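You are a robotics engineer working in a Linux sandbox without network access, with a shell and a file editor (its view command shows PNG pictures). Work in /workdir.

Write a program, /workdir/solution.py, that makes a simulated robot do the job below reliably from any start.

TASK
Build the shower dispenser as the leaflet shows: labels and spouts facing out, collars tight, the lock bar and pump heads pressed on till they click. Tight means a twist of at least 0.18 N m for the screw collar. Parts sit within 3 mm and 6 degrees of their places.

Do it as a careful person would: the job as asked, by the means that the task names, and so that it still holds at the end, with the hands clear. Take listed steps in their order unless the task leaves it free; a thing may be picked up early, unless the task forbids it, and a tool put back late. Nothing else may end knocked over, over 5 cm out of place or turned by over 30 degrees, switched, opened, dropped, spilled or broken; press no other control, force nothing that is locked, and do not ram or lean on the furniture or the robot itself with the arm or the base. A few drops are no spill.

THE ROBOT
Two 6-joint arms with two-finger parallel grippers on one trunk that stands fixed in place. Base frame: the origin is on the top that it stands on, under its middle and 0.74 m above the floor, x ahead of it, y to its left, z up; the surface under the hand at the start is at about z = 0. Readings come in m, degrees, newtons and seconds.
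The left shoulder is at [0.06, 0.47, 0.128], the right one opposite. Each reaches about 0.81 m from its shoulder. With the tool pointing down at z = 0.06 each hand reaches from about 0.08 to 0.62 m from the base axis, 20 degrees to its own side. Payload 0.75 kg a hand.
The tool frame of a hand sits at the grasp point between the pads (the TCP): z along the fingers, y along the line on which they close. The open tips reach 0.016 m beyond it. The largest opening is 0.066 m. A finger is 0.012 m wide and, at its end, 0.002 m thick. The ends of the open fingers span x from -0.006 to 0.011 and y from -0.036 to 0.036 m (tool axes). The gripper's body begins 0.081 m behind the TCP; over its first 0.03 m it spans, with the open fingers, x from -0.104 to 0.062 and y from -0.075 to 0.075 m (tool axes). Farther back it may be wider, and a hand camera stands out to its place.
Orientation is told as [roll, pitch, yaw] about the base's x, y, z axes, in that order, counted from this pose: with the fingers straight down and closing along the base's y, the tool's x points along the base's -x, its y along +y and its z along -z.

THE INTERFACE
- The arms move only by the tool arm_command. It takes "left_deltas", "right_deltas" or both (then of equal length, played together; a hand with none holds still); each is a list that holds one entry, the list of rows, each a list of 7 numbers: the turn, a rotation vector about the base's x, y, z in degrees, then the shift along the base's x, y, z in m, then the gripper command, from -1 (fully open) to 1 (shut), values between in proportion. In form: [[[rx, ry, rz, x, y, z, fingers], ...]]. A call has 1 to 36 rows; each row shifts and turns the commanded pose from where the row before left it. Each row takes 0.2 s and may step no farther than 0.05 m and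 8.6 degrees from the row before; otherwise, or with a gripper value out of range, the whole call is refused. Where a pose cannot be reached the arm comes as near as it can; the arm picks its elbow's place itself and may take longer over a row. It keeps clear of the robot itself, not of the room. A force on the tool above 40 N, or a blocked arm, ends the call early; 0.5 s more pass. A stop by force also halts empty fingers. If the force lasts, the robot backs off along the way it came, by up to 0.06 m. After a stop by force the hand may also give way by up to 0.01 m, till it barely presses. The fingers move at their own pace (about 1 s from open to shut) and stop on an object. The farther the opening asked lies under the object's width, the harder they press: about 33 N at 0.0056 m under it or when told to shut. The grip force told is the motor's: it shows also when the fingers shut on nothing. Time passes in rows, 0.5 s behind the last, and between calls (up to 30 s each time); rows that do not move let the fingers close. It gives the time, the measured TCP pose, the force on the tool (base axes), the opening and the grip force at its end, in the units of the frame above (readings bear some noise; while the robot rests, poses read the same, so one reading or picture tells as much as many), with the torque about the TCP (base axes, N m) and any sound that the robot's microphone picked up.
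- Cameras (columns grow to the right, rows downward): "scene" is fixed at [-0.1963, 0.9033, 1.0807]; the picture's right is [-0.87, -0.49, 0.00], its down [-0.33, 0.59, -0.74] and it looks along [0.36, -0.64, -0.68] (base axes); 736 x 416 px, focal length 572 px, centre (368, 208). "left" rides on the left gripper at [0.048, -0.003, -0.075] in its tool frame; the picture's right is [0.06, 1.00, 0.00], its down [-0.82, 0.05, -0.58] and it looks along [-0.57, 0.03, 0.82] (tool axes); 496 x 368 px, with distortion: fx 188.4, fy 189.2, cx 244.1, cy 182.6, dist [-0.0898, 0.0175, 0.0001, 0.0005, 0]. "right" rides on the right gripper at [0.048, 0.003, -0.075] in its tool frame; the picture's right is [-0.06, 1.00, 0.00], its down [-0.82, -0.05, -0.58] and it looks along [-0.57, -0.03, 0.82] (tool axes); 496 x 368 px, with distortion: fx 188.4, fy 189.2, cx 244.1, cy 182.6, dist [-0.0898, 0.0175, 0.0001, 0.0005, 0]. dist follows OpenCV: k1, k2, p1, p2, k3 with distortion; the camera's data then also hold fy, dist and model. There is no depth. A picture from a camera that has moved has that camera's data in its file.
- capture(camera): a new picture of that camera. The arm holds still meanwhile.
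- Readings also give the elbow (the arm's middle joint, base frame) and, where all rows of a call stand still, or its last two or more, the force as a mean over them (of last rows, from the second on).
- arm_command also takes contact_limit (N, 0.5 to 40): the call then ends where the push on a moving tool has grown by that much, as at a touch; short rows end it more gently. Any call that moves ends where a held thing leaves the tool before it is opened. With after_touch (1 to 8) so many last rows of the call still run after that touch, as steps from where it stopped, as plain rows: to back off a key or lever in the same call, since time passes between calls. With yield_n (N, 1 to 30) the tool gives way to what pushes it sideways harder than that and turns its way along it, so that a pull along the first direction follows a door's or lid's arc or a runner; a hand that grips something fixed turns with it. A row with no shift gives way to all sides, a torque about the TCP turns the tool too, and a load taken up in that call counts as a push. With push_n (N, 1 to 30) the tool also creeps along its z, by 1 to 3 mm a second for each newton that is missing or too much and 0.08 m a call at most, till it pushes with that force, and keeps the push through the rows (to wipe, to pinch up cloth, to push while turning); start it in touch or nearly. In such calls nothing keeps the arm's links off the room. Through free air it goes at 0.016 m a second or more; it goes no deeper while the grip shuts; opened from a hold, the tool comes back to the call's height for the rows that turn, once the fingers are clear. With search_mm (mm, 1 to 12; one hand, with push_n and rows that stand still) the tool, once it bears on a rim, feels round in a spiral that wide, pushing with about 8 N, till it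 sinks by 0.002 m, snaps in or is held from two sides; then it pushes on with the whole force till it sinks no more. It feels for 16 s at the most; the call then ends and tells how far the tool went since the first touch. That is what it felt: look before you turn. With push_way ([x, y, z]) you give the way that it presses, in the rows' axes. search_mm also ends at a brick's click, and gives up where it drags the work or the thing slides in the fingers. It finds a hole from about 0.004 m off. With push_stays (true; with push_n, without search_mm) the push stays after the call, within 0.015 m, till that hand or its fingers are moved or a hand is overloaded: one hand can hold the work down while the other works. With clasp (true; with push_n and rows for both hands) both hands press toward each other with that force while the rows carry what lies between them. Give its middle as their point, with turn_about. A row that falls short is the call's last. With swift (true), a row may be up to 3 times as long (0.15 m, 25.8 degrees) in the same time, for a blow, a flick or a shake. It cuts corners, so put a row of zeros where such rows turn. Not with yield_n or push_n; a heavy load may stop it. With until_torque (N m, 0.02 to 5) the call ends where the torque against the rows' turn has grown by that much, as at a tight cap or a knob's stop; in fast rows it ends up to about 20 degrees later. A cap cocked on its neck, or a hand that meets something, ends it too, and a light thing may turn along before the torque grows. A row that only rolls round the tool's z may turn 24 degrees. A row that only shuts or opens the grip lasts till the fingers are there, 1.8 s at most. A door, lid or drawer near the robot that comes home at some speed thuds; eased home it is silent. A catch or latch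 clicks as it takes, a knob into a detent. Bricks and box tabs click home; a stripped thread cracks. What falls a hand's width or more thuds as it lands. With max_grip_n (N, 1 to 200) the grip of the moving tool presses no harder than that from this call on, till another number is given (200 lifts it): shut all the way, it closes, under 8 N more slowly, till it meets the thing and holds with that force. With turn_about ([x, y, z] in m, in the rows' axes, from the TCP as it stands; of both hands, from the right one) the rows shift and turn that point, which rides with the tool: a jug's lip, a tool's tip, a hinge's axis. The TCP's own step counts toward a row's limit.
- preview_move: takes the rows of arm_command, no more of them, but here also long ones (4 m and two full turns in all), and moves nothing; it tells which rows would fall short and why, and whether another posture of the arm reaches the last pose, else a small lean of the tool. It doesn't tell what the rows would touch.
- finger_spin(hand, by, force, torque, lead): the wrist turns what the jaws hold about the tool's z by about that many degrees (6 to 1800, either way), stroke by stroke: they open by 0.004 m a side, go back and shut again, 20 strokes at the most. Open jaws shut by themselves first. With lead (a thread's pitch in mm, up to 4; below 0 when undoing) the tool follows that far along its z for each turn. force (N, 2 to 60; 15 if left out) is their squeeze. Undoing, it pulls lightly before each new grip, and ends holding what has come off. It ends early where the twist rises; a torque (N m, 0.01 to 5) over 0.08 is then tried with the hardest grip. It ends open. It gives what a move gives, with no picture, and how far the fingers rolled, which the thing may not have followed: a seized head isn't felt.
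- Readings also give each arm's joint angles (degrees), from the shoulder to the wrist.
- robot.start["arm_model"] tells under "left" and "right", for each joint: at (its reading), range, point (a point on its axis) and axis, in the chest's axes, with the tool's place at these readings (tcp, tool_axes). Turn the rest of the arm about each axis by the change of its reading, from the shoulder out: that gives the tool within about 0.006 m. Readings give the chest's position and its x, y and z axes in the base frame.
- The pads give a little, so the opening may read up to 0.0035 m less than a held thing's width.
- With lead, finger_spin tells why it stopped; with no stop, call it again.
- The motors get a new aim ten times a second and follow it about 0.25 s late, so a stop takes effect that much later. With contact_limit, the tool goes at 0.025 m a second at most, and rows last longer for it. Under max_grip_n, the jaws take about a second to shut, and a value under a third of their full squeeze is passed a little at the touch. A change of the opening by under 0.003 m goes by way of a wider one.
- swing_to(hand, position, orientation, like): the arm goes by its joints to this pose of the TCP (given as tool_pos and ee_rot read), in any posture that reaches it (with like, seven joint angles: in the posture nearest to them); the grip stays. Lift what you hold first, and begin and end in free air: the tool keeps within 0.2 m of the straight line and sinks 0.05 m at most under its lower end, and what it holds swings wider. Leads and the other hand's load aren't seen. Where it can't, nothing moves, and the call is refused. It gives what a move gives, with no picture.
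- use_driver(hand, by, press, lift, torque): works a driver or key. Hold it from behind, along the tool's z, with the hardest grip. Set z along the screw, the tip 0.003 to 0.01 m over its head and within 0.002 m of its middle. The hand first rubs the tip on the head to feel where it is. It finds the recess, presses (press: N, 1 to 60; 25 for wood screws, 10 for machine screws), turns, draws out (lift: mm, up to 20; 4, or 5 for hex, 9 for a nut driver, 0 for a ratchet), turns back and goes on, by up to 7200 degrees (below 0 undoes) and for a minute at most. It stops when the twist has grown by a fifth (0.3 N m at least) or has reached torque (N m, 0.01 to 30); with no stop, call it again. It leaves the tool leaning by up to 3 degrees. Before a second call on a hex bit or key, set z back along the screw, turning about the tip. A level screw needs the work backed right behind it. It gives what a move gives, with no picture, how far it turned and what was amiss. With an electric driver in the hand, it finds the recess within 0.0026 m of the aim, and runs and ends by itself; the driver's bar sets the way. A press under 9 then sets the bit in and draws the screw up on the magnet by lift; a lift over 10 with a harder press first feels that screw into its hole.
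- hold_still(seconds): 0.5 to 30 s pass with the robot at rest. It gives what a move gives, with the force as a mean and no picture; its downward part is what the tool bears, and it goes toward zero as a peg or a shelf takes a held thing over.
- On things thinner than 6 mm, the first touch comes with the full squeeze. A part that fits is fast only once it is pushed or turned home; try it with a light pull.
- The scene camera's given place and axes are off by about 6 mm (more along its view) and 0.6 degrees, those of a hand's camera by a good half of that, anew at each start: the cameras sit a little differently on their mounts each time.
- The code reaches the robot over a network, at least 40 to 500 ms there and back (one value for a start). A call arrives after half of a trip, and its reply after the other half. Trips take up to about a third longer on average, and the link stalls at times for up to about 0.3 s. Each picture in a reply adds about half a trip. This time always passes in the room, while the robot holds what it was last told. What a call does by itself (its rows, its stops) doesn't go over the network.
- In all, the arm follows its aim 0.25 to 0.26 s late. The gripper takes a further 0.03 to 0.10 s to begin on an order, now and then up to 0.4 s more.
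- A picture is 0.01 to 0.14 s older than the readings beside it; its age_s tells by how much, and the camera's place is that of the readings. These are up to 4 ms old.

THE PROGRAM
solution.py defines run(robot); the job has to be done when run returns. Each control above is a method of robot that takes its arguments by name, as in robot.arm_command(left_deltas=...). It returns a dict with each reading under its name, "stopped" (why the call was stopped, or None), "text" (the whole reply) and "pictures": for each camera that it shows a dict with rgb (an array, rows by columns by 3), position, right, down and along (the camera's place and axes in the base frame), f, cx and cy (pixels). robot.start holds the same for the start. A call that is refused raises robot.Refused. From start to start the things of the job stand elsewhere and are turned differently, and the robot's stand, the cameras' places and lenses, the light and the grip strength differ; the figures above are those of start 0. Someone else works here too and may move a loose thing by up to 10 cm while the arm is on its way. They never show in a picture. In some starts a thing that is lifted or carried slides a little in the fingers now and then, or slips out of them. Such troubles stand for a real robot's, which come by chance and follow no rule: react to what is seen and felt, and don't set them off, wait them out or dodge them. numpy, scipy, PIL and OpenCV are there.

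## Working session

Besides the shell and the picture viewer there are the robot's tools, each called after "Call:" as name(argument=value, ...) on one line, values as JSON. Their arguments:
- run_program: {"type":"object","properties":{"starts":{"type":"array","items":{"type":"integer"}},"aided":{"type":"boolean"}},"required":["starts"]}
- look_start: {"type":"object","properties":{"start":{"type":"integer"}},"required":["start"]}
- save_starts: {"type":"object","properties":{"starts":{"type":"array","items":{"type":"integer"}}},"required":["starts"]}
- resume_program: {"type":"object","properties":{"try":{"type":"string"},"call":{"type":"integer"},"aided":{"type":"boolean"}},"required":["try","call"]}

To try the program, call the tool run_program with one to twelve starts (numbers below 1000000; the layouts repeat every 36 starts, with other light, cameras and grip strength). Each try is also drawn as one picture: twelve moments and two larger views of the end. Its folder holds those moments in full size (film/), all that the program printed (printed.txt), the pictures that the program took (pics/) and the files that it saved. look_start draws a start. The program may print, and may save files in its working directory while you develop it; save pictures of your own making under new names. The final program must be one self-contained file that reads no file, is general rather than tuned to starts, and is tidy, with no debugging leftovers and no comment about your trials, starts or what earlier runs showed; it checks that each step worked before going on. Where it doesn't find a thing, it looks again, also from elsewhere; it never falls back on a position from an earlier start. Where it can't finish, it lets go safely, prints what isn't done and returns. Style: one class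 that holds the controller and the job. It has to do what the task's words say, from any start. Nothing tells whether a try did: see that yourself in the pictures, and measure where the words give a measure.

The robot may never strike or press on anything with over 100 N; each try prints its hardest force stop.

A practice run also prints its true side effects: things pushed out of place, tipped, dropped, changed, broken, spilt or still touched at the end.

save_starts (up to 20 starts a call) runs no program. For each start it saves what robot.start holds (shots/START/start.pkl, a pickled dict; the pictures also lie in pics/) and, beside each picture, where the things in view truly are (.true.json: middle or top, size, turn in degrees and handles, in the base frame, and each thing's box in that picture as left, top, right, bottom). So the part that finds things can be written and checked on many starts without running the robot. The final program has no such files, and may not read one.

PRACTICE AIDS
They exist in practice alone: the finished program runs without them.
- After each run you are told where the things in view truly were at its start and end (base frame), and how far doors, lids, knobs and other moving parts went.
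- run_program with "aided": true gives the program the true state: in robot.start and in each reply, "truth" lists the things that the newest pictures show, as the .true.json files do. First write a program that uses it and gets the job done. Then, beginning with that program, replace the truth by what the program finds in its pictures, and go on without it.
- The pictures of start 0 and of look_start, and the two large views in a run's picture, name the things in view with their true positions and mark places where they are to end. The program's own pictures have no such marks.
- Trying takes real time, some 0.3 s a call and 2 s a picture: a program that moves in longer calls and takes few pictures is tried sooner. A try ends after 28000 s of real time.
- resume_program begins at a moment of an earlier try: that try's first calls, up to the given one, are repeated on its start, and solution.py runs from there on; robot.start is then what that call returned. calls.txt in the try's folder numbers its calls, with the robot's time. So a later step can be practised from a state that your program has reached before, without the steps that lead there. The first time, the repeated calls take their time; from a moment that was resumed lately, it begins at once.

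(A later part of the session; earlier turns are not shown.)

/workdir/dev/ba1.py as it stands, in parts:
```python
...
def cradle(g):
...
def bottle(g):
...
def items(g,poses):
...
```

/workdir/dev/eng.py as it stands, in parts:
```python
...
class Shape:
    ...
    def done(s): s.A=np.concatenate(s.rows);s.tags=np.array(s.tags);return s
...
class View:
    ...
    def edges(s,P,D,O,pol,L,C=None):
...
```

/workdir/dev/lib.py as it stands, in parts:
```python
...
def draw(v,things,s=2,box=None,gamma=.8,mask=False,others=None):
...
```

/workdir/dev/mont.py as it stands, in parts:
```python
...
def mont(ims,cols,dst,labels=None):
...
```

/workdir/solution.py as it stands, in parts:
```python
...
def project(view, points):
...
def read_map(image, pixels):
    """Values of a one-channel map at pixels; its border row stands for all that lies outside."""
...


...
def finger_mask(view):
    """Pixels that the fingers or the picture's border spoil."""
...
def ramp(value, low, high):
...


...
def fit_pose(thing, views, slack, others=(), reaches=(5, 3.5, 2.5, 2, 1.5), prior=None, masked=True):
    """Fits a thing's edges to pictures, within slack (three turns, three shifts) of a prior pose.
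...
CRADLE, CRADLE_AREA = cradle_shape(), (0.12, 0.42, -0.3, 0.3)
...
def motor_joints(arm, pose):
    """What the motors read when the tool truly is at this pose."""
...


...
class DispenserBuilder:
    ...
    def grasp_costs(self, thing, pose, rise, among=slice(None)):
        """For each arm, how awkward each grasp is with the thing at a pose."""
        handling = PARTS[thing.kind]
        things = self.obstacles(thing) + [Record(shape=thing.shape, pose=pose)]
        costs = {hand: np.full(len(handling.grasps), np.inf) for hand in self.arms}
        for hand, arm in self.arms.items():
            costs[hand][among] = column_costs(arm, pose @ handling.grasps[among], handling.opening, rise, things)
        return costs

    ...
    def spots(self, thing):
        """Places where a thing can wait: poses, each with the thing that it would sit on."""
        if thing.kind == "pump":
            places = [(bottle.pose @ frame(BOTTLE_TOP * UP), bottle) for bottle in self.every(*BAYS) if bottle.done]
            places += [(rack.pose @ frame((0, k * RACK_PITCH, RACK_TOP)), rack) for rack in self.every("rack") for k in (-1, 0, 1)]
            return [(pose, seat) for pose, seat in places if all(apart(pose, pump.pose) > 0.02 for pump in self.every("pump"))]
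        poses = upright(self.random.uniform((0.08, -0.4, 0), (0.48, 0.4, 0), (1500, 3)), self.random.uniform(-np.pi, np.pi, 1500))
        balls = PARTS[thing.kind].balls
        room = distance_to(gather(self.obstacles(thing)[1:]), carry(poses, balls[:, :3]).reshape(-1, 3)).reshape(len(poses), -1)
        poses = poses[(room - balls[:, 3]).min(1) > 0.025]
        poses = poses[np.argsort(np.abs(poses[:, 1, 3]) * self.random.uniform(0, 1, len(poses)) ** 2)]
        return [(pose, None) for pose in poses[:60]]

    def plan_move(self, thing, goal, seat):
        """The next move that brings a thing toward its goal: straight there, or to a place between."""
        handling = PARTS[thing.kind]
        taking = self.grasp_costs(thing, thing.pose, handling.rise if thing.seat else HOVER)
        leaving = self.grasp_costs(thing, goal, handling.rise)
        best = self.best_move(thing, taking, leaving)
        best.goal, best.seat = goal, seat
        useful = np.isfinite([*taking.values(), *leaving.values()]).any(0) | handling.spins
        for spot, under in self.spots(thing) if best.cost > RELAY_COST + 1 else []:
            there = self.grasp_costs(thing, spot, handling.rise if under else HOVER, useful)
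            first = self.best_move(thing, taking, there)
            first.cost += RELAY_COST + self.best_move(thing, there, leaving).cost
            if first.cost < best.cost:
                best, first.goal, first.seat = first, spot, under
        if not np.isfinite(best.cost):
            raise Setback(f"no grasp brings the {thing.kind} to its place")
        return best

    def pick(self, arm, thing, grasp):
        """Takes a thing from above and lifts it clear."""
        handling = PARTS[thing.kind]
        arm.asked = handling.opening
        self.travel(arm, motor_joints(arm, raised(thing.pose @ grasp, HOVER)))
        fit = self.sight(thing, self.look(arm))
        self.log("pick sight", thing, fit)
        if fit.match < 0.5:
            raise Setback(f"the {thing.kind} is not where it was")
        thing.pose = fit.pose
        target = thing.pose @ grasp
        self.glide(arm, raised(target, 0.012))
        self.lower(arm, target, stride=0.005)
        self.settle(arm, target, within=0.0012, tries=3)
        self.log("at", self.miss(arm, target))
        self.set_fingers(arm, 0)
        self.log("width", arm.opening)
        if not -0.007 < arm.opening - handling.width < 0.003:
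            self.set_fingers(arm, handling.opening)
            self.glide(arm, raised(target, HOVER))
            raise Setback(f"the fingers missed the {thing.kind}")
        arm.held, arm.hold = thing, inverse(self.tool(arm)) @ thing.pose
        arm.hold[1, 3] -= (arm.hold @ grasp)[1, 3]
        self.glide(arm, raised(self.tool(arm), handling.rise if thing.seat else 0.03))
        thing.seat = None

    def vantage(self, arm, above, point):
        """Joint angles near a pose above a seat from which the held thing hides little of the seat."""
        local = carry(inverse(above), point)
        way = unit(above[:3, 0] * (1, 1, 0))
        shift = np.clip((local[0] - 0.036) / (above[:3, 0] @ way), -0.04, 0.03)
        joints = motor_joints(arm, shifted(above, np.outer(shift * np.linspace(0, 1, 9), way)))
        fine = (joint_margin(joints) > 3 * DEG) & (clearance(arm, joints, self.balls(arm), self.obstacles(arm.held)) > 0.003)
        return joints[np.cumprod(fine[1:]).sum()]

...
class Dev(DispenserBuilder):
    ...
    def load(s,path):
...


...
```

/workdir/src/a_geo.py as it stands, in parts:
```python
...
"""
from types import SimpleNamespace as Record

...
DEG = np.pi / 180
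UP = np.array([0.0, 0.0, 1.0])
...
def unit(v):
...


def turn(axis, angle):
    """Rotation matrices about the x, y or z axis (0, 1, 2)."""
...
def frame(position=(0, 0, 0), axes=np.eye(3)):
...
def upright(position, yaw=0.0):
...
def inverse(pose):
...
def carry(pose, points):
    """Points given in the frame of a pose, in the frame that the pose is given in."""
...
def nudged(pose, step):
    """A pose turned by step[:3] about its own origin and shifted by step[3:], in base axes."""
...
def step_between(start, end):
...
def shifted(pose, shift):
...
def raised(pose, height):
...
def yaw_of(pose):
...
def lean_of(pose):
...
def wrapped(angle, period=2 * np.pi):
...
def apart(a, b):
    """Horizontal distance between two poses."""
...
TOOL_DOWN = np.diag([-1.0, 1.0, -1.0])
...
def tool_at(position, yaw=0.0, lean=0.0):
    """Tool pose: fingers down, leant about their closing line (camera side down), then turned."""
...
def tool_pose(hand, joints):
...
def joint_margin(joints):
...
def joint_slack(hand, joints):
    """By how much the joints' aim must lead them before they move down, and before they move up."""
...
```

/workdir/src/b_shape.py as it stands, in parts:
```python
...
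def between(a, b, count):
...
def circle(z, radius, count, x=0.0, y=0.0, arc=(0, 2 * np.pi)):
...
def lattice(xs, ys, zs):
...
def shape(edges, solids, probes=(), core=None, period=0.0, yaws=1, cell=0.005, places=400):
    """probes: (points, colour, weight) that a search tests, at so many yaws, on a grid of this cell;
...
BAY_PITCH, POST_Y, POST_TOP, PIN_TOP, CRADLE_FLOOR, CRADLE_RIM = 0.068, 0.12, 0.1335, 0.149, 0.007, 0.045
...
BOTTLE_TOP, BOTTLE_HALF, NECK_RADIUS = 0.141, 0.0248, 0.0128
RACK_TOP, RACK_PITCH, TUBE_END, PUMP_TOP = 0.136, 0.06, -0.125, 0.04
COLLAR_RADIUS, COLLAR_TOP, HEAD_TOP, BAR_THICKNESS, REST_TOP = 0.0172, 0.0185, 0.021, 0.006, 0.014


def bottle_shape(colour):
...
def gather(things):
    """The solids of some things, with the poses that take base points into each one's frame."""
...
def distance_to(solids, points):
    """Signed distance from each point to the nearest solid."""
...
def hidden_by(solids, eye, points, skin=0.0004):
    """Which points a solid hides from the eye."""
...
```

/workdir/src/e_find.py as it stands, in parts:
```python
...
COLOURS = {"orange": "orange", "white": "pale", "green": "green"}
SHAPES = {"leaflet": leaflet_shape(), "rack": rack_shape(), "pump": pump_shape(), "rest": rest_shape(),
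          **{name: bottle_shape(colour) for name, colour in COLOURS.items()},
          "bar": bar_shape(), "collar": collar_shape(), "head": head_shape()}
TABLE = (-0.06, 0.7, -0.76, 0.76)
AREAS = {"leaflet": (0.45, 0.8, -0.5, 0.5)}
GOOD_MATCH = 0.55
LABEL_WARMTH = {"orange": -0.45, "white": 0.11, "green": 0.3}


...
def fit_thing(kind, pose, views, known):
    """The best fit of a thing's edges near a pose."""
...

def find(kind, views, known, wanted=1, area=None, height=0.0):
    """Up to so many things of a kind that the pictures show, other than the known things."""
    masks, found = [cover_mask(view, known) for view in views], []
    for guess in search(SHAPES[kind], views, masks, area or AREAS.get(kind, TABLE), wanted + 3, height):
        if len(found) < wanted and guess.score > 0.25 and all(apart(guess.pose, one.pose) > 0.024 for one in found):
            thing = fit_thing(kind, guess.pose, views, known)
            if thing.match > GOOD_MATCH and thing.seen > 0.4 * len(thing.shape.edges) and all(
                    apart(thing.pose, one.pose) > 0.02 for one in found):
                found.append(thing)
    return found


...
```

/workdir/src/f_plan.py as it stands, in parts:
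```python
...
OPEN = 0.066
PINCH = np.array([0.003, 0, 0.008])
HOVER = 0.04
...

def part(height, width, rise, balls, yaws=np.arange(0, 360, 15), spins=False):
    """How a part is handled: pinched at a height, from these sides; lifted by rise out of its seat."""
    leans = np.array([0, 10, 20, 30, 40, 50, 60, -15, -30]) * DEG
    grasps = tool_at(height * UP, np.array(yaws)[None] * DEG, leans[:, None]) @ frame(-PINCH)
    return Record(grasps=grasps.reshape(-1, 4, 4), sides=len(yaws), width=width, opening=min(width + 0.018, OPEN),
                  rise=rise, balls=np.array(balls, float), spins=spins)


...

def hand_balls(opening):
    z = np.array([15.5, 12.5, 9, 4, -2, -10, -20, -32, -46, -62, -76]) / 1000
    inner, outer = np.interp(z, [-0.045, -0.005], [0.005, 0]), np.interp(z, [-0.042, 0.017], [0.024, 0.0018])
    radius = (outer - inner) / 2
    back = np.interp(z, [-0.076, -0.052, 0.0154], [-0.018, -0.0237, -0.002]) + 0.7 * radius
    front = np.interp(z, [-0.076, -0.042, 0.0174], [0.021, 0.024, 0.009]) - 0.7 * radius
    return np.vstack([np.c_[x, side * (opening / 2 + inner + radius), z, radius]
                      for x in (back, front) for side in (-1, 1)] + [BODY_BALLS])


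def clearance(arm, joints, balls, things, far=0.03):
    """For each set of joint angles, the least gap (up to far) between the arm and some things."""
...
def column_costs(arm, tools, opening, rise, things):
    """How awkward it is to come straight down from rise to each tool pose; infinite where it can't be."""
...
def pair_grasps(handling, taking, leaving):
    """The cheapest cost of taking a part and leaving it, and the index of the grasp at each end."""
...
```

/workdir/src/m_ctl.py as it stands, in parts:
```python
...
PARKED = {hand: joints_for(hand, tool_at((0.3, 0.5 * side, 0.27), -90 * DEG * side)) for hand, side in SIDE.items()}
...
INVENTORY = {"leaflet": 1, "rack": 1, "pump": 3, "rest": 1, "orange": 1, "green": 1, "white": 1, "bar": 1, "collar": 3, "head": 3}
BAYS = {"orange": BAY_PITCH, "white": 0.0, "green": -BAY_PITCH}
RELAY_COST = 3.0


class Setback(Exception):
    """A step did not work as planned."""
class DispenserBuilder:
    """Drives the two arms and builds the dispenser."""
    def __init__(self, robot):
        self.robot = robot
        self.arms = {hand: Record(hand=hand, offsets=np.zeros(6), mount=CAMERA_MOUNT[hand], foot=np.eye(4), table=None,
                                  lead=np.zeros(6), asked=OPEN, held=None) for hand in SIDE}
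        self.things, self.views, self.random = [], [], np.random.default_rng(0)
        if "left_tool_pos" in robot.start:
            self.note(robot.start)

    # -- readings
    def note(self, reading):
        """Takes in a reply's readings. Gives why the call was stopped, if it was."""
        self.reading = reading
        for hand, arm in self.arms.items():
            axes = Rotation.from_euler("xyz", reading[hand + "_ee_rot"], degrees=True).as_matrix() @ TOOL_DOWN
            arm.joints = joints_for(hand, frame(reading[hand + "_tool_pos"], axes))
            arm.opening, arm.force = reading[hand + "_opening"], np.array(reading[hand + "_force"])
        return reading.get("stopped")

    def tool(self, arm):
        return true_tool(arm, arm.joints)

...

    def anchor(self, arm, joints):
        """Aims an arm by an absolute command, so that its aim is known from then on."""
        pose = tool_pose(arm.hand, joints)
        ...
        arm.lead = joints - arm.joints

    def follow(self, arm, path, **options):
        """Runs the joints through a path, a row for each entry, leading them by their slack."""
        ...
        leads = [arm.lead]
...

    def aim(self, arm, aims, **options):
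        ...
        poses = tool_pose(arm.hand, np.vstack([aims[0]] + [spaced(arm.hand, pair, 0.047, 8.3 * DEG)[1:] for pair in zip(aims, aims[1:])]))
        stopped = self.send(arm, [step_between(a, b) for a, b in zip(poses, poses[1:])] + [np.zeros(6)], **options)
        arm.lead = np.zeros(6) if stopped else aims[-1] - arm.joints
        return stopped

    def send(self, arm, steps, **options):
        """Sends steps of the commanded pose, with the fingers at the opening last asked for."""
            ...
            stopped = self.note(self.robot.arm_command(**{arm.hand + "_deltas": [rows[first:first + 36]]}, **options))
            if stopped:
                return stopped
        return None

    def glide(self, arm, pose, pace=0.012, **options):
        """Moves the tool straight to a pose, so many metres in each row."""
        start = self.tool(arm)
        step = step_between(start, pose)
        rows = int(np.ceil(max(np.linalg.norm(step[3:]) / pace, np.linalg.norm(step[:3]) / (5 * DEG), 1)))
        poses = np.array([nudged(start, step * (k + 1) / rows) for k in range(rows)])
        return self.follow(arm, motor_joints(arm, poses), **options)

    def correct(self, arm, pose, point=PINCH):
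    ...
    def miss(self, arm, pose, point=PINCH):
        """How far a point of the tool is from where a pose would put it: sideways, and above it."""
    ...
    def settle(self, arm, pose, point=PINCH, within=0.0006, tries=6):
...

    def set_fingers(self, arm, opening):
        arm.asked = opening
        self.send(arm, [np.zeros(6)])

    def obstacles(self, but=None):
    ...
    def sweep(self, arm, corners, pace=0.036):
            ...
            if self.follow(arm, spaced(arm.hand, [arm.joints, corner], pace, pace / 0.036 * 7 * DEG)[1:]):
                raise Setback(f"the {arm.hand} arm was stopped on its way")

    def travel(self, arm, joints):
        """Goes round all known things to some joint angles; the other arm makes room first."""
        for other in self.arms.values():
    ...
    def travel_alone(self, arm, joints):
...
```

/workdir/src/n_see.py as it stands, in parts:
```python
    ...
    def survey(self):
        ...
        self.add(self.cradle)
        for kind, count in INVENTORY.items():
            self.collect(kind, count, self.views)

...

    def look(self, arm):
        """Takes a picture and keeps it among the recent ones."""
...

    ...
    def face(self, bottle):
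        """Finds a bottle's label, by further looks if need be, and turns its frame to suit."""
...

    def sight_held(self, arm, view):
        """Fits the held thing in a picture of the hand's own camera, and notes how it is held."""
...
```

```bash
cd /workdir && cp -r src v/src_020 && python3 - <<'EOF'
p='src/m_ctl.py';s=open(p).read()
s=s.replace('''RELAY_COST = 3.0
''','''RELAY_COST = 3.0
TIGHT = 0.26
''')
s=s.replace('''        self.things, self.views, self.random = [], [], np.random.default_rng(0)
        if "left_tool_pos" in robot.start:
            self.note(robot.start)
''','''        self.things, self.views, self.sounds, self.built, self.last_seen = [], [], [], {}, {}
        self.random, self.restless = np.random.default_rng(0), 0.0
        self.note(robot.start)
''')
s=s.replace('''np.array(reading[hand + "_force"])
''','''np.array(reading[hand + "_force"])
            arm.twist = abs(reading[hand + "_torque"][2])
        self.sounds += [str(reading["heard"])] if reading.get("heard") else []
''')
s=s.replace('''    def tool(self, arm):''','''    def heard(self, sound):
        return any(sound in one for one in self.sounds)

    def tool(self, arm):''')
a=s.index('    def anchor(self');b=s.index('    def follow(self')
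s=s[:a]+'''    def anchor(self, arm, joints=None):
        """Aims an arm by an absolute command (by default where it is), so that its aim is known."""
        if joints is None:
            joints = arm.joints + np.mean(joint_slack(arm.hand, arm.joints), 0)
        pose = tool_pose(arm.hand, joints)
        angles = Rotation.from_matrix(pose[:3, :3] @ TOOL_DOWN).as_euler("xyz", degrees=True)
        try:
            self.note(self.robot.swing_to(hand=arm.hand, position=pose[:3, 3].tolist(), orientation=angles.tolist(),
                                          like=np.insert(joints / DEG, 2, 0).tolist()))
            arm.lead = joints - arm.joints
        except self.robot.Refused:
            arm.lead = np.clip(arm.lead, *joint_slack(arm.hand, arm.joints))

'''+s[b:]
s=s.replace('''        stopped = self.send(arm, [step_between(a, b) for a, b in zip(poses, poses[1:])] + [np.zeros(6)], **options)
        arm.lead = np.zeros(6) if stopped else aims[-1] - arm.joints
        return stopped
''','''        stopped = self.send(arm, [step_between(a, b) for a, b in zip(poses, poses[1:])] + [np.zeros(6)], **options)
        if not stopped:
            arm.lead = aims[-1] - arm.joints
        return stopped
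''')
s=s.replace('''            if stopped:
                return stopped
        return None
''','''            if stopped:
                arm.lead = np.zeros(6)
            if arm.held is not None and (arm.opening < 0.003 or "left the tool" in (stopped or "")):
                thing, arm.held = arm.held, None
                thing.pose = self.tool(arm) @ arm.hold
                self.lose(thing, f"the {thing.kind} slipped out of the fingers")
            if stopped:
                return stopped
        return None
''')
s=s.replace('''        """Moves the tool straight to a pose, so many metres in each row."""''','''        """Moves the tool straight to a pose, or as far as it reaches, so many metres in each row."""''')
s=s.replace('''        poses = np.array([nudged(start, step * (k + 1) / rows) for k in range(rows)])
        return self.follow(arm, motor_joints(arm, poses), **options)
''','''        path = motor_joints(arm, np.array([nudged(start, step * (k + 1) / rows) for k in range(rows)]))
        path = path[:np.cumprod(joint_margin(path) > min(joint_margin(arm.joints), 0) - 2 * DEG).sum()]
        return self.follow(arm, path, **options) if len(path) else None
''')
s=s.replace('''    def set_fingers(self, arm, opening):
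        arm.asked = opening
        self.send(arm, [np.zeros(6)])
''','''    def press(self, arm, force, **options):
        """Pushes straight down with a force."""
        self.send(arm, np.zeros((3 if options else 10, 6)), push_n=force, push_way=[0, 0, -1], **options)
        arm.lead = np.zeros(6)

    def roll(self, arm, angle, pace, sink=0.0, **options):
        """Rolls the tool by so much in each row while it sinks. Gives why it was stopped, if it was."""
        shares = np.linspace(0, 1, int(np.ceil(abs(angle) / pace)) + 1)[1:, None]
        path = motor_joints(arm, shifted(self.tool(arm), -sink * shares * UP))
        path[:, 5:] += angle * shares
        return self.follow(arm, path, **options)

    def shut_fingers(self, arm, force=200):
        arm.asked = 0
        self.send(arm, [np.zeros(6)], max_grip_n=force)

    def open_fingers(self, arm, opening):
        """Opens the fingers; the robot may shift the arm's aim as it lets go, so that is set anew."""
        arm.asked = opening
        self.send(arm, [np.zeros(6)], max_grip_n=200)
        self.anchor(arm)

    def rise(self, arm, height):
        self.glide(arm, raised(self.tool(arm), height))
''')
s=s.replace('''                raise Setback(f"the {arm.hand} arm was stopped on its way")
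''','''                raise Setback(f"the {arm.hand} arm was stopped on its way")
            if np.abs(arm.lead - np.clip(arm.lead, *joint_slack(arm.hand, arm.joints))).max() > 2.5 * DEG:
                self.anchor(arm)
''')
open(p,'w').write(s)

p='src/f_plan.py';s=open(p).read()
a=s.index('def part(');b=s.index('def hand_balls')
s=s[:a]+'''def part(height, width, rise, balls, gates, yaws=np.arange(0, 360, 15), spins=False, clicks=False):
    """How a part is handled: pinched at a height, from these sides; lifted by rise out of its seat.

    gates: the narrow places on its way down into the seat, each with the heights at which it begins
    and ends, the points of the part that must pass it, and how near they must come.
    spins: it fits its seat from any of its sides. clicks: it is pressed on.
    """
    leans = np.array([0, 10, 20, 30, 40, 50, 60, -15, -30]) * DEG
    grasps = tool_at(height * UP, np.array(yaws)[None] * DEG, leans[:, None]) @ frame(-PINCH)
    return Record(grasps=grasps.reshape(-1, 4, 4), sides=len(yaws), width=width, opening=min(width + 0.018, OPEN),
                  rise=rise, balls=np.array(balls, float), gates=gates, spins=spins, clicks=clicks)


FOOT, PIN_HOLES = np.zeros(3), lattice([0], [-POST_Y, POST_Y], [0])
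BOTTLE_PART = part(0.136, 0.0256, 0.052, [(0, 0, z, 0.032) for z in (0.026, 0.05, 0.075, 0.1)],
                   [(0.045, 0.028, FOOT, 0.0009), (0.007, 0, FOOT, 0.004)])
PARTS = {**dict.fromkeys(COLOURS, BOTTLE_PART),
         "pump": part(0.0145, 0.0136, 0.137, [(0, 0, -0.003, 0.014)] + [(0, 0, z, 0.008) for z in np.linspace(-0.12, -0.02, 8)],
                      [(0.133, 0.115, TUBE_END * UP, 0.0015), (0.04, 0, FOOT, 0.002)], spins=True),
         "collar": part(0.0115, 0.0344, 0.054, [(x, y, 0.009, 0.012) for x, y, _ in circle(0, 0.008, 4)],
                        [(0.051, 0.026, FOOT, 0.0012), (0.02, 0, FOOT, 0.0007)], spins=True),
         "bar": part(0.0085, 0.054, 0.068, [(x, y, 0.003, 0.011) for x, y, _ in lattice([-0.018, 0.018], np.linspace(-0.123, 0.123, 13), [0])],
                     [(0.028, 0, PIN_HOLES, 0.0008)], yaws=(90, 270), spins=True, clicks=True),
         "head": part(0.013, 0.0252, HOVER, [(0, 0, 0.011, 0.014), (-0.02, 0, 0.018, 0.006), (-0.032, 0, 0.018, 0.006)],
                      [(0.018, 0, FOOT, 0.0005)], yaws=[k + yaw for k in (0, 180) for yaw in range(-36, 37, 12)], clicks=True)}


'''+s[b:]
open(p,'w').write(s)

p='src/b_shape.py';s=open(p).read()
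s=s.replace('''0.0172, 0.0185, 0.021, 0.006, 0.014
''','''0.0172, 0.0185, 0.021, 0.006, 0.014
THREAD_START, THREAD_PITCH, HEAD_SEAT = -0.005, 0.003, 0.028
''')
open(p,'w').write(s)

p='src/n_see.py';s=open(p).read()
a=s.index('        for kind, count in INVENTORY.items():\n            self.collect');b=s.index('    def look(self')
s=s[:a]+'''        for kind in INVENTORY:
            self.collect(kind)

    def add(self, thing, seat=None):
        thing.seat, thing.faced, thing.turned = seat, False, 0.0
        self.things.append(thing)

    def lose(self, thing, why):
        """Forgets where a thing is, and the pictures that show where it was."""
        self.things = [other for other in self.things if other is not thing]
        self.built = {place: other for place, other in self.built.items() if other is not thing}
        self.last_seen[thing.kind], self.views = thing.pose, []
        raise Setback(why)

    def every(self, *kinds):
        return [thing for thing in self.things if thing.kind in kinds]

    def loose(self, kind):
        return [thing for thing in self.every(kind) if all(thing is not other for other in self.built.values())]

    def collect(self, kind):
        """Adds what the pictures show of the things of a kind that are still missing."""
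        for pose, seat in self.free_seats(kind) if len(self.every(kind)) < INVENTORY[kind] else []:
            thing = fit_thing(kind, pose, self.views, self.things)
            if convincing(thing) and thing.match > 0.65 and apart(thing.pose, pose) < 0.005:
                self.add(thing, seat)
        if kind != "pump" and len(self.every(kind)) < INVENTORY[kind]:
            for thing in find(kind, self.views, self.things, INVENTORY[kind] - len(self.every(kind))):
                self.add(thing)

    def seek(self, kind):
        """Looks for a missing thing: round the place where it was last, then all over the table."""
        points = lattice(np.arange(*TABLE[:2], 0.02), np.arange(*TABLE[2:], 0.02), [0.012])
        points = points[distance_to(gather(self.obstacles()), points) > 0.004]
        odds, known = np.full(len(points), 0.004), len(self.every(kind))
        if kind in self.last_seen:
            odds += np.exp(-np.linalg.norm(points[:, :2] - self.last_seen[kind][:2, 3], axis=1) / 0.05)
        for view in self.views:
            odds *= 1 - 0.8 * coverage(view, points, self.obstacles())
        for _ in range(24):
            self.collect(kind)
            if len(self.every(kind)) > known:
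                return
            view = self.look_at(self.random.choice(points, 80, p=odds / odds.sum()))
            odds *= 1 - 0.8 * coverage(view, points, self.obstacles())
        raise Setback(f"the {kind} was not found")

'''+s[b:]
a=s.index('    def sight_held(self')
s=s[:a]+'''    def confirm(self, thing, view):
        """Updates a thing's pose from a picture, or from a second one. It is lost if neither shows it."""
        fit = self.sight(thing, view)
        if fit.match < GOOD_MATCH or fit.seen < 12:
            fit = self.sight(thing, self.look_at(carry(thing.pose, thing.shape.edges[:, :3]), distance=0.15))
        if fit.match < GOOD_MATCH:
            self.lose(thing, f"the {thing.kind} is not where it was put")
        thing.pose = fit.pose

    def sight_held(self, arm, view):
        """Finds how a thing is held, which changes if it slides, from a picture of the hand's camera."""
        thing, pinch, best = arm.held, view.tool @ frame(PINCH), None
        lever = np.kron(np.eye(2), pinch[:3, :3])
        lever[3:, :3] = np.cross(pinch[:3, :3].T, (view.tool @ arm.hold)[:3, 3] - pinch[:3, 3]).T
        slack = lever @ np.diag(np.array([1 * DEG, 3 * DEG, 2 * DEG, 0.002, 0.0007, 0.0015]) ** 2) @ lever.T
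        for sink, swing in SLIDES:
            pose = raised(pinch @ frame(axes=turn(1, swing * DEG)) @ frame(-PINCH) @ arm.hold, -sink)
            fit = fit_pose(Record(shape=thing.shape, pose=pose), [view], slack, reaches=(10, 7, 5, 3.5, 2.5, 2, 1.5))
            if best is None or fit.match > best.match + 0.04:
                best = fit
            if best.match > 0.8:
                break
        if best.match > 0.45:
            arm.hold = inverse(view.tool) @ best.pose
        thing.pose = view.tool @ arm.hold
        return best
'''
open(p,'w').write(s)

p='src/e_find.py';s=open(p).read()
s=s.replace('''GOOD_MATCH = 0.55
''','''GOOD_MATCH = 0.55
SLIDES = [(sink, swing) for swing in (0, 6, -6, 13, -13) for sink in (0, 0.004, 0.008, -0.003, 0.012)]
''')
s=s.replace('''def find(kind, views, known, wanted=1, area=None, height=0.0):''','''def convincing(thing):
    return thing.match > GOOD_MATCH and thing.seen > 0.4 * len(thing.shape.edges)


def coverage(view, points, things):
    """How well (0 to 1) a picture shows each point."""
    eye = view.pose[:3, 3]
    return (ramp(np.linalg.norm(points - eye, axis=1), 0.5, 0.3) * (1 - read_map(view.mask, project(view, points)))
            * ~hidden_by(gather(things), eye, points))


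def find(kind, views, known, wanted):''')
s=s.replace("area or AREAS.get(kind, TABLE), wanted + 3, height)","AREAS.get(kind, TABLE), wanted + 3)")
s=s.replace('''            if thing.match > GOOD_MATCH and thing.seen > 0.4 * len(thing.shape.edges) and all(
                    apart(thing.pose, one.pose) > 0.02 for one in found):''','''            if convincing(thing) and all(apart(thing.pose, one.pose) > 0.02 for one in found):''')
open(p,'w').write(s)
EOF
cat > src/o_move.py <<'EOF'

    # -- choosing moves

    def place_of(self, kind, bay):
        """Where a part of a bay belongs and what it sits on there, or None while that is missing."""
        if kind in BAYS or kind == "bar":
            return self.cradle.pose @ frame(POST_TOP * UP if kind == "bar" else (0, BAYS[kind], CRADLE_FLOOR)), self.cradle
        seat = self.built.get((bay if kind == "pump" else "pump", bay))
        height = {"pump": BOTTLE_TOP, "collar": THREAD_START, "head": HEAD_SEAT}[kind]
        return seat and (upright(carry(seat.pose, height * UP), yaw_of(self.cradle.pose)), seat)

    def free_seats(self, kind):
        """The empty places, other than the table, where a thing of a kind can sit."""
        places = [self.place_of(kind, bay) for bay in (BAYS if INVENTORY[kind] > 1 else [kind])] if kind in PARTS else []
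        if kind == "pump":
            places += [(rack.pose @ frame((0, k * RACK_PITCH, RACK_TOP)), rack) for rack in self.every("rack") for k in (-1, 0, 1)]
        taken = [thing.pose for thing in self.every(kind) if all(thing is not arm.held for arm in self.arms.values())]
        return [place for place in places if place and all(apart(place[0], pose) > 0.02 for pose in taken)]

    def spots(self, thing):
        """Places where a thing can wait: poses, each with the thing that it would sit on."""
        if thing.kind == "pump":
            return self.free_seats("pump")
        poses = upright(self.random.uniform((0.08, -0.4, 0), (0.48, 0.4, 0), (1500, 3)), self.random.uniform(-np.pi, np.pi, 1500))
        balls = PARTS[thing.kind].balls
        room = distance_to(gather(self.obstacles(thing)[1:]), carry(poses, balls[:, :3]).reshape(-1, 3)).reshape(len(poses), -1)
        poses = poses[(room - balls[:, 3]).min(1) > 0.025]
        poses = poses[np.argsort(np.abs(poses[:, 1, 3]) * self.random.uniform(0, 1, len(poses)) ** 2)]
        return [(pose, None) for pose in poses[:60]]

    def grasp_costs(self, thing, pose, seat, among=slice(None)):
        """For each arm, how awkward each grasp is with the thing at a pose."""
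        handling = PARTS[thing.kind]
        things = self.obstacles(thing) + [Record(shape=thing.shape, pose=pose)]
        costs = {hand: np.full(len(handling.grasps), np.inf) for hand in self.arms}
        for hand, arm in self.arms.items():
            costs[hand][among] = column_costs(arm, pose @ handling.grasps[among], handling.opening,
                                              handling.rise if seat else HOVER, things)
            costs[hand] += self.restless * self.random.uniform(0, 1, len(handling.grasps))
        return costs

    def best_move(self, thing, taking, leaving):
        options = [Record(arm=arm, cost=cost, take=take, leave=leave) for hand, arm in self.arms.items()
                   for cost, take, leave in [pair_grasps(PARTS[thing.kind], taking[hand], leaving[hand])]]
        return min(options, key=lambda option: option.cost)

    def plan_move(self, thing, goal, seat):
        """The next move that brings a thing toward its goal: straight there, or to a place between."""
        taking, leaving = self.grasp_costs(thing, thing.pose, thing.seat), self.grasp_costs(thing, goal, seat)
        best = self.best_move(thing, taking, leaving)
        best.goal, best.seat = goal, seat
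        useful = np.isfinite([*taking.values(), *leaving.values()]).any(0) | PARTS[thing.kind].spins
        for spot, under in self.spots(thing) if best.cost > RELAY_COST + 1 else []:
            there = self.grasp_costs(thing, spot, under, useful)
            first = self.best_move(thing, taking, there)
            first.cost += RELAY_COST + self.best_move(thing, there, leaving).cost
            if first.cost < best.cost:
                best, first.goal, first.seat = first, spot, under
        if not np.isfinite(best.cost):
            raise Setback(f"no grasp brings the {thing.kind} to its place")
        return best

    # -- handling

    def reach_for(self, arm, thing, grasp, hover, point=PINCH):
        """Looks at a thing from above a grasp, then comes down to it with the fingers open."""
        self.travel(arm, motor_joints(arm, raised(thing.pose @ grasp, hover)))
        fit = self.sight(thing, self.look(arm))
        if fit.match < GOOD_MATCH:
            self.lose(thing, f"the {thing.kind} is not where it was")
        thing.pose = fit.pose
        target = thing.pose @ grasp
        self.glide(arm, raised(target, 0.013))
        if self.lower(arm, target, point, 0.005) > 0.004:
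            raise Setback(f"the fingers were held up over the {thing.kind}")
        self.settle(arm, target, point, 0.001, 3)

    def pick(self, arm, thing, grasp):
        """Takes a thing from above and lifts it clear."""
        handling = PARTS[thing.kind]
        arm.asked = handling.opening
        self.reach_for(arm, thing, grasp, HOVER)
        self.shut_fingers(arm)
        if not -0.007 < arm.opening - handling.width < 0.003:
            self.lose(thing, f"the fingers missed the {thing.kind}")
        arm.held, arm.hold = thing, inverse(self.tool(arm)) @ thing.pose
        arm.hold[1, 3] -= (arm.hold @ grasp)[1, 3]
        seated, thing.seat = thing.seat, None
        self.rise(arm, handling.rise if seated else 0.03)

    def vantage(self, arm, above, point):
        """Joint angles near a pose above a seat from which the held thing hides little of the seat."""
        local = carry(inverse(above), point)
        way = unit(above[:3, 0] * (1, 1, 0))
        shift = np.clip((local[0] - 0.036) / (above[:3, 0] @ way), -0.04, 0.03)
        joints = motor_joints(arm, shifted(above, np.outer(shift * np.linspace(0, 1, 9), way)))
        fine = (joint_margin(joints) > 5 * DEG) & (clearance(arm, joints, self.balls(arm), self.obstacles(arm.held)) > 0.003)
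        return joints[np.cumprod(fine[1:]).sum()]

    def approach(self, arm, goal, seat):
        """Carries the held thing over its goal and looks at both. Gives the goal as it was seen."""
        rise = PARTS[arm.held.kind].rise if seat else HOVER
        self.travel(arm, self.vantage(arm, raised(goal @ inverse(arm.hold), rise + 0.004), goal[:3, 3]))
        view = self.look(arm)
        self.sight_held(arm, view)
        if seat is not None:
            fit = self.sight(seat, view)
            if fit.match > 0.45 and fit.seen > 12:
                goal = shifted(goal, (fit.pose @ inverse(seat.pose) @ goal - goal)[:3, 3])
        self.glide(arm, raised(goal @ inverse(arm.hold), rise))
        return goal

    def insert(self, arm, goal):
        """Steers the held thing down through its gates and into its seat. Tells whether it got there."""
        handling, self.sounds = PARTS[arm.held.kind], []
        for top, bottom, points, within in handling.gates:
            if self.miss(arm, goal @ inverse(arm.hold), carry(arm.hold, points))[1] > top + 0.01:
                self.glide(arm, raised(goal @ inverse(arm.hold), top + 0.004), 0.008)
            self.sight_held(arm, self.look(arm))
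            target, points = goal @ inverse(arm.hold), carry(arm.hold, points)
            self.settle(arm, raised(target, top), points, within, 5)
            left = self.lower(arm, raised(target, bottom - 0.001), points, 0.005)
            if bottom and left > 0.005:
                return False
        if left > 0.0045 and not self.heard("snap"):
            self.press(arm, 8, search_mm=3)
        for force in (10, 15, 19) if handling.clicks else ():
            if not self.heard("snap") and self.miss(arm, target, points)[1] > -0.003:
                self.press(arm, force)
        return self.heard("snap") if handling.clicks else self.miss(arm, target, points)[1] < 0.004

    def put(self, arm, goal, seat):
        """Sets the held thing on the table or into a seat, lets go and checks that it is there."""
        thing = arm.held
        for _ in range(3):
            seen = self.approach(arm, goal, seat)
            if seat is None:
                self.glide(arm, raised(seen @ inverse(arm.hold), 0.012))
                self.lower(arm, raised(seen @ inverse(arm.hold), -0.003))
                break
            if self.insert(arm, seen):
                break
            self.anchor(arm)
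            self.rise(arm, PARTS[thing.kind].rise - self.miss(arm, seen @ inverse(arm.hold))[1])
        else:
            raise Setback(f"the {thing.kind} does not go into its place")
        arm.held, thing.pose, thing.seat = None, goal, seat
        self.open_fingers(arm, PARTS[thing.kind].opening)
        self.rise(arm, 0.05 if seat else HOVER)
        self.confirm(thing, self.look(arm))

    def put_aside(self, arm):
        """Sets down what an arm holds, at the handiest place where it can wait."""
        thing, handling, options = arm.held, PARTS[arm.held.kind], []
        for spot, seat in self.spots(thing):
            goals = spot @ upright((0, 0, 0), np.arange(0, 360, 15 if seat else 360) * DEG)
            costs = column_costs(arm, goals @ inverse(arm.hold), handling.opening, handling.rise if seat else HOVER, self.obstacles(thing))
            options.append((costs.min() + 5 * apart(spot, self.tool(arm)), goals[costs.argmin()], seat))
        cost, goal, seat = min(options, key=lambda option: option[0], default=(np.inf, None, None))
        if not np.isfinite(cost):
            raise Setback(f"there is no place to set the {thing.kind} down")
        self.put(arm, goal, seat)

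    def recover(self):
        """Brings both hands, empty, into free air."""
        for arm in self.arms.values():
            if arm.held is not None:
                self.anchor(arm)
                self.put_aside(arm)
            elif np.abs(arm.joints - PARKED[arm.hand]).max() > 10 * DEG:
                self.open_fingers(arm, min(max(arm.asked, arm.opening + 0.012, 0.03), OPEN))
                self.rise(arm, np.clip(0.22 - self.tool(arm)[2, 3], 0.005, 0.05))

    # -- the job

    def install(self, kind, bay):
        """Brings a part to its place in a bay, by way of a place between where it must."""
        for _ in range(5):
            if (kind, bay) in self.built:
                return
            if not self.loose(kind):
                self.seek(kind)
            goal, seat = self.place_of(kind, bay)
            thing = max(self.loose(kind), key=lambda one: one.pose[1, 3] + (apart(one.pose, goal) < 0.02))
            if kind in BAYS and not thing.faced:
                self.face(thing)
            move, grasps = self.plan_move(thing, goal, seat), PARTS[kind].grasps
            self.pick(move.arm, thing, grasps[move.take])
            self.put(move.arm, move.goal @ grasps[move.leave] @ inverse(grasps[move.take]), move.seat)
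            askew = 0 if PARTS[kind].spins else abs(wrapped(yaw_of(thing.pose) - yaw_of(goal)))
            if move.goal is goal and askew < 5 * DEG:
                self.built[kind, bay] = thing
        if (kind, bay) not in self.built:
            raise Setback(f"the {kind} does not come to sit right")

    def fit_bottle(self, bay):
        """Stands a bottle in its bay and checks that its label faces out."""
        self.install(bay, bay)
        bottle, self.views = self.built[bay, bay], self.views[-1:]
        self.face(bottle)
        if abs(wrapped(yaw_of(bottle.pose) - yaw_of(self.cradle.pose))) > 45 * DEG:
            del self.built[bay, bay]
            raise Setback(f"the {bay} bottle's label does not face out")

    def fit_collar(self, bay):
        """Sets a collar on a neck and screws it down, stroke by stroke, till it is tight."""
        self.install("collar", bay)
        collar, axis = self.built["collar", bay], np.zeros(3)
        collar.pose = upright(collar.pose[:3, 3])
        grips = tool_at(0.0145 * UP, np.arange(0, 360, 5) * DEG)
        options = [(arm, grip, motor_joints(arm, raised(collar.pose @ grip, 0.025))) for arm in self.arms.values() for grip in grips]
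        arm, grip, _ = max(options, key=lambda option: min(option[2][2], 60 * DEG) - abs(option[2][5] + 125 * DEG))
        arm.asked = 0.048
        self.reach_for(arm, collar, grip, 0.025, axis)
        while collar.turned < 1300 * DEG:
            self.shut_fingers(arm, 15)
            if abs(arm.opening - 2 * COLLAR_RADIUS) > 0.004:
                self.lose(collar, "the fingers missed the collar")
            start, stroke = arm.joints[5], 125 * DEG - arm.joints[5]
            snug = self.roll(arm, stroke, 7.5 * DEG, THREAD_PITCH * stroke / (2 * np.pi), until_torque=0.08)
            collar.turned += arm.joints[5] - start
            collar.pose = raised(collar.pose, -THREAD_PITCH * (arm.joints[5] - start) / (2 * np.pi))
            tight = snug and collar.turned > 620 * DEG and self.tighten(arm)
            self.open_fingers(arm, 0.048)
            if tight:
                self.rise(arm, 0.035)
                self.confirm(collar, self.look(arm))
                return
            self.roll(arm, start - arm.joints[5], 8 * DEG)
            self.settle(arm, upright(collar.pose[:3, 3]) @ grip, axis, 0.0008)
        del self.built["collar", bay]
        raise Setback("the collar does not take the thread")

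    def tighten(self, arm):
        """Turns the held collar on slowly with the full grip. Tells whether it bore the twist wanted."""
        self.shut_fingers(arm)
        stopped = self.roll(arm, 36 * DEG, 1.2 * DEG, until_torque=TIGHT)
        return "torque" in (stopped or "") or arm.twist > TIGHT

    def insist(self, step, tries=6):
        """Does a step, and again after each setback. Tells whether it was done."""
        for attempt in range(tries):
            self.restless = 0.3 * attempt
            try:
                if attempt:
                    self.recover()
                step()
                return True
            except (Setback, self.robot.Refused) as setback:
                print("Setback:", setback)
        return False

    def build(self):
        steps = [("finding the parts", self.survey)]
        steps += [(f"the {bay} bottle", partial(self.fit_bottle, bay)) for bay in BAYS]
        steps += [(f"the {bay} bottle's pump", partial(self.install, "pump", bay)) for bay in BAYS]
        steps += [(f"the {bay} bottle's collar", partial(self.fit_collar, bay)) for bay in BAYS]
        steps += [("the lock bar", partial(self.install, "bar", "bar"))]
        steps += [(f"the {bay} bottle's pump head", partial(self.install, "head", bay)) for bay in BAYS]
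        while steps and self.insist(steps[0][1]):
            steps.pop(0)
        if steps:
            self.insist(self.recover, 3)
        self.insist(self.park, 3)
        print("Not done: " + ", ".join(name for name, _ in steps) if steps else "The dispenser is built.")

    def park(self):
        for arm in self.arms.values():
            if np.abs(arm.joints - PARKED[arm.hand]).max() > 10 * DEG:
                self.travel_alone(arm, PARKED[arm.hand])


def run(robot):
    DispenserBuilder(robot).build()
EOF
sed -i 's/^from types import SimpleNamespace as Record/from functools import partial\nfrom types import SimpleNamespace as Record/' src/a_geo.py
cat > dev/dbg.py <<'EOF'
import sys,pickle,time,os,traceback
np.set_printoptions(suppress=True,linewidth=200,precision=1)
class Proxy:
    def __init__(s,robot): s.robot=robot;s.start=robot.start;s.Refused=robot.Refused;s.n=0;s.truth=robot.start.get('truth') or [];s.out=lambda *a:None
    def __getattr__(s,name):
        def call(**k):
            try: r=getattr(s.robot,name)(**k)
            except s.Refused as e: s.out('  # REFUSED',name,str(e)[:200]);raise
            s.n+=1;s.last=r
            if name=='capture' and r.get('truth'): s.truth=r['truth']
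            if name!='capture':
                odd={a:(b.split('; the commanded')[0] if isinstance(b,str) else b) for a,b in r.items() if b and not a.startswith(('stopped in','left','right','chest','clock','text','truth','pictures','stops so far'))}
                if odd: s.out('  #',name,odd)
            return r
        return call
def fmt(x):
    if isinstance(x,(float,np.floating)): return '%.1f'%(x*1e3) if abs(x)<.2 else '%.1f'%x
    if isinstance(x,tuple): return '('+' '.join(map(fmt,x))+')'
    return str(x)
TN={'orange':'orange','white':'white','green':'green','pump':'dip tube','collar':'collar','head':'head','bar':'lock bar'}
class Dev(DispenserBuilder):
    depth=0
    def __init__(s,robot):
        s.file=open('log.txt','w');p=Proxy(robot);p.out=s.log;s.last_view=None;super().__init__(p)
    def log(s,tag,*a):
        s.file.write(f'{s.robot.n} {tag} '+' '.join(map(fmt,a))+'\n');s.file.flush()
    def truth(s,t,pose=None):
        p=(t.pose if pose is None else pose)[:3,3];c=[x for x in s.robot.truth if TN.get(t.kind,'?') in x['name']]
        if not c: return ''
        x=min(c,key=lambda x:np.linalg.norm(np.array(x['centre'])[:2]-p[:2]));return 'T %s y%.0f t%.0f z%s'%(x['centre'],x['yaw'],x['tilt'],x['foot_top_z'][0])
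    def logfit(s,tag,t,before,f):
        d=step_between(before,f.pose);s.log(tag,t.kind,'m%.2f/%d'%(f.match,f.seen),d[:3]/DEG,d[3:]*1e3,s.truth(t,f.pose))
    def sight(s,t,view,*a):
        s.depth+=1;f=super().sight(t,view,*a);s.depth-=1
        if not s.depth: s.logfit('sight/'+sys._getframe(1).f_code.co_name,t,t.pose,f);s.last_view.fits.append(Record(kind=t.kind,pose=f.pose));s.keep()
        return f
    def sight_held(s,arm,view):
        before=view.tool@arm.hold;f=super().sight_held(arm,view);s.logfit('held',arm.held,before,f);view.fits.append(Record(kind=arm.held.kind,pose=f.pose));s.keep();return f
    def aim(s,arm,aims,**k):
        q,l=arm.joints.copy(),arm.lead.copy();r=super().aim(arm,aims,**k)
        with open('aims.pkl','ab') as f: pickle.dump((s.robot.n,arm.hand,sys._getframe(1).f_code.co_name,sys._getframe(2).f_code.co_name,q,l,aims[-1],arm.joints.copy(),arm.force.copy()),f)
        return r
    def picture(s,arm):
        v=s.last_view=super().picture(arm);v.fits=[];v.n=s.robot.n;v.table=arm.table;v.hold=getattr(arm,'hold',None);v.truth=s.robot.truth
        v.things=[Record(kind=t.kind,pose=t.pose.copy(),held=t is arm.held,seat=getattr(t.seat,'kind',None)) for t in s.things]
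        if s.things: s.keep()
        return v
    def keep(s):
        v=s.last_view;d=Record(**{k:x for k,x in vars(v).items() if k not in('colours','image','mask')});d.png=cv2.imencode('.png',v.image.astype(np.uint8))[1];pickle.dump(d,open('v%04d.view'%v.n,'wb'))
    def lower(s,arm,pose,point=PINCH,*a):
        m=s.miss(arm,pose,point);r=super().lower(arm,pose,point,*a);s.log('lower',m,s.miss(arm,pose,point),arm.force);return r
    def press(s,arm,F,**k):
        p=s.tool(arm);super().press(arm,F,**k);s.log('press',F,k,step_between(p,s.tool(arm))[3:]*1e3,arm.force)
    def roll(s,arm,angle,*a,**k):
        p,q=s.tool(arm),arm.joints[5];r=super().roll(arm,angle,*a,**k);s.log('roll',round(angle/DEG),round((arm.joints[5]-q)/DEG),step_between(p,s.tool(arm))[3:]*1e3,arm.force,'tq %.2f'%s.reading[arm.hand+'_torque'][2],'lead %.1f'%(arm.lead[5]/DEG));return r
    def shut_fingers(s,arm,*a):
        super().shut_fingers(arm,*a);s.log('shut',arm.opening,str(s.reading[arm.hand+'_grip_force']))
    def plan_move(s,t,goal,seat):
        m=super().plan_move(t,goal,seat);n=PARTS[t.kind].sides;s.log('MOVE',t.kind,m.arm.hand,'%.1f'%m.cost,divmod(int(m.take),n),divmod(int(m.leave),n),'' if m.goal is goal else 'RELAY %s'%(m.goal[:3,3]*1e3),'t',round(s.reading['clock']));return m
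    def add(s,t,seat=None):
        super().add(t,seat);s.log('add',t.kind,t.pose[:3,3]*1e3,round(yaw_of(t.pose)/DEG),round(lean_of(t.pose)/DEG),'m%.2f/%d'%(getattr(t,'match',1),getattr(t,'seen',0)),s.truth(t))
    def look_at(s,*a,**k):
        s.log('look_at',sys._getframe(1).f_code.co_name);return super().look_at(*a,**k)
    def insist(s,step,*a):
        def traced():
            try: step()
            except Setback as e: s.log('SETBACK',e,s.reading['clock']);raise
        return super().insist(traced,*a)
    def survey(s):
        super().survey();s.save('survey')
    def save(s,name):
        d={k:v for k,v in vars(s).items() if k not in('robot','file','reading','last_view')}
        keep=[(v,v.image,v.colours) for v in s.views+[a.lens for a in s.arms.values()]]
        for v,im,_ in keep: v.image=im.astype(np.uint8);v.colours=None
        pickle.dump((s.robot.n,d),open(name+'.state','wb'))
        for v,im,c in keep: v.image=im;v.colours=c
        s.log('saved',name,'t',round(s.reading['clock']),'cpu',round(time.process_time()))
def run(robot):
    B=Dev(robot);B.build();B.save('end');B.robot.capture(camera='scene')
    for t in B.robot.truth: B.log('END',t['name'],t['centre'],str(t['yaw']),str(t['tilt']),t['foot_top_z'])
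EOF
cat > dev/sh.py <<'EOF'
from lib import *
def loadview(run,n):
    v=pickle.load(open(glob.glob(f'/workdir/runs/{run}/v{int(n):04d}.view')[0] if not str(n).endswith('view') else n,'rb'));v.image=cv2.imdecode(v.png,1).astype(np.float32);v.mask=finger_mask(v)
    for t in v.fits+v.things: t.shape=SHAPES.get(t.kind,CRADLE)
    return v
if __name__=='__main__':
    box=(125,30,375,240);ims=[];lab=[];run=sys.argv[1];s=2
    for a in sys.argv[2:]:
        if a=='full': box=(0,0,496,300);s=1.25;continue
        if '_' in a: run=a;continue
        v=loadview(run,a);ims.append(draw(v,v.fits,s,box,.7,others=v.fits));lab.append(a)
    mont(ims,min(3,len(ims)),'/workdir/v/a.png',lab)
EOF
python3 dev/mk.py dev/dbg.py; python3 -m pyflakes solution.py 2>/dev/null | head; python3 -c "import ast;ast.parse(open('solution.py').read())"
```

```text
1730 lines
```

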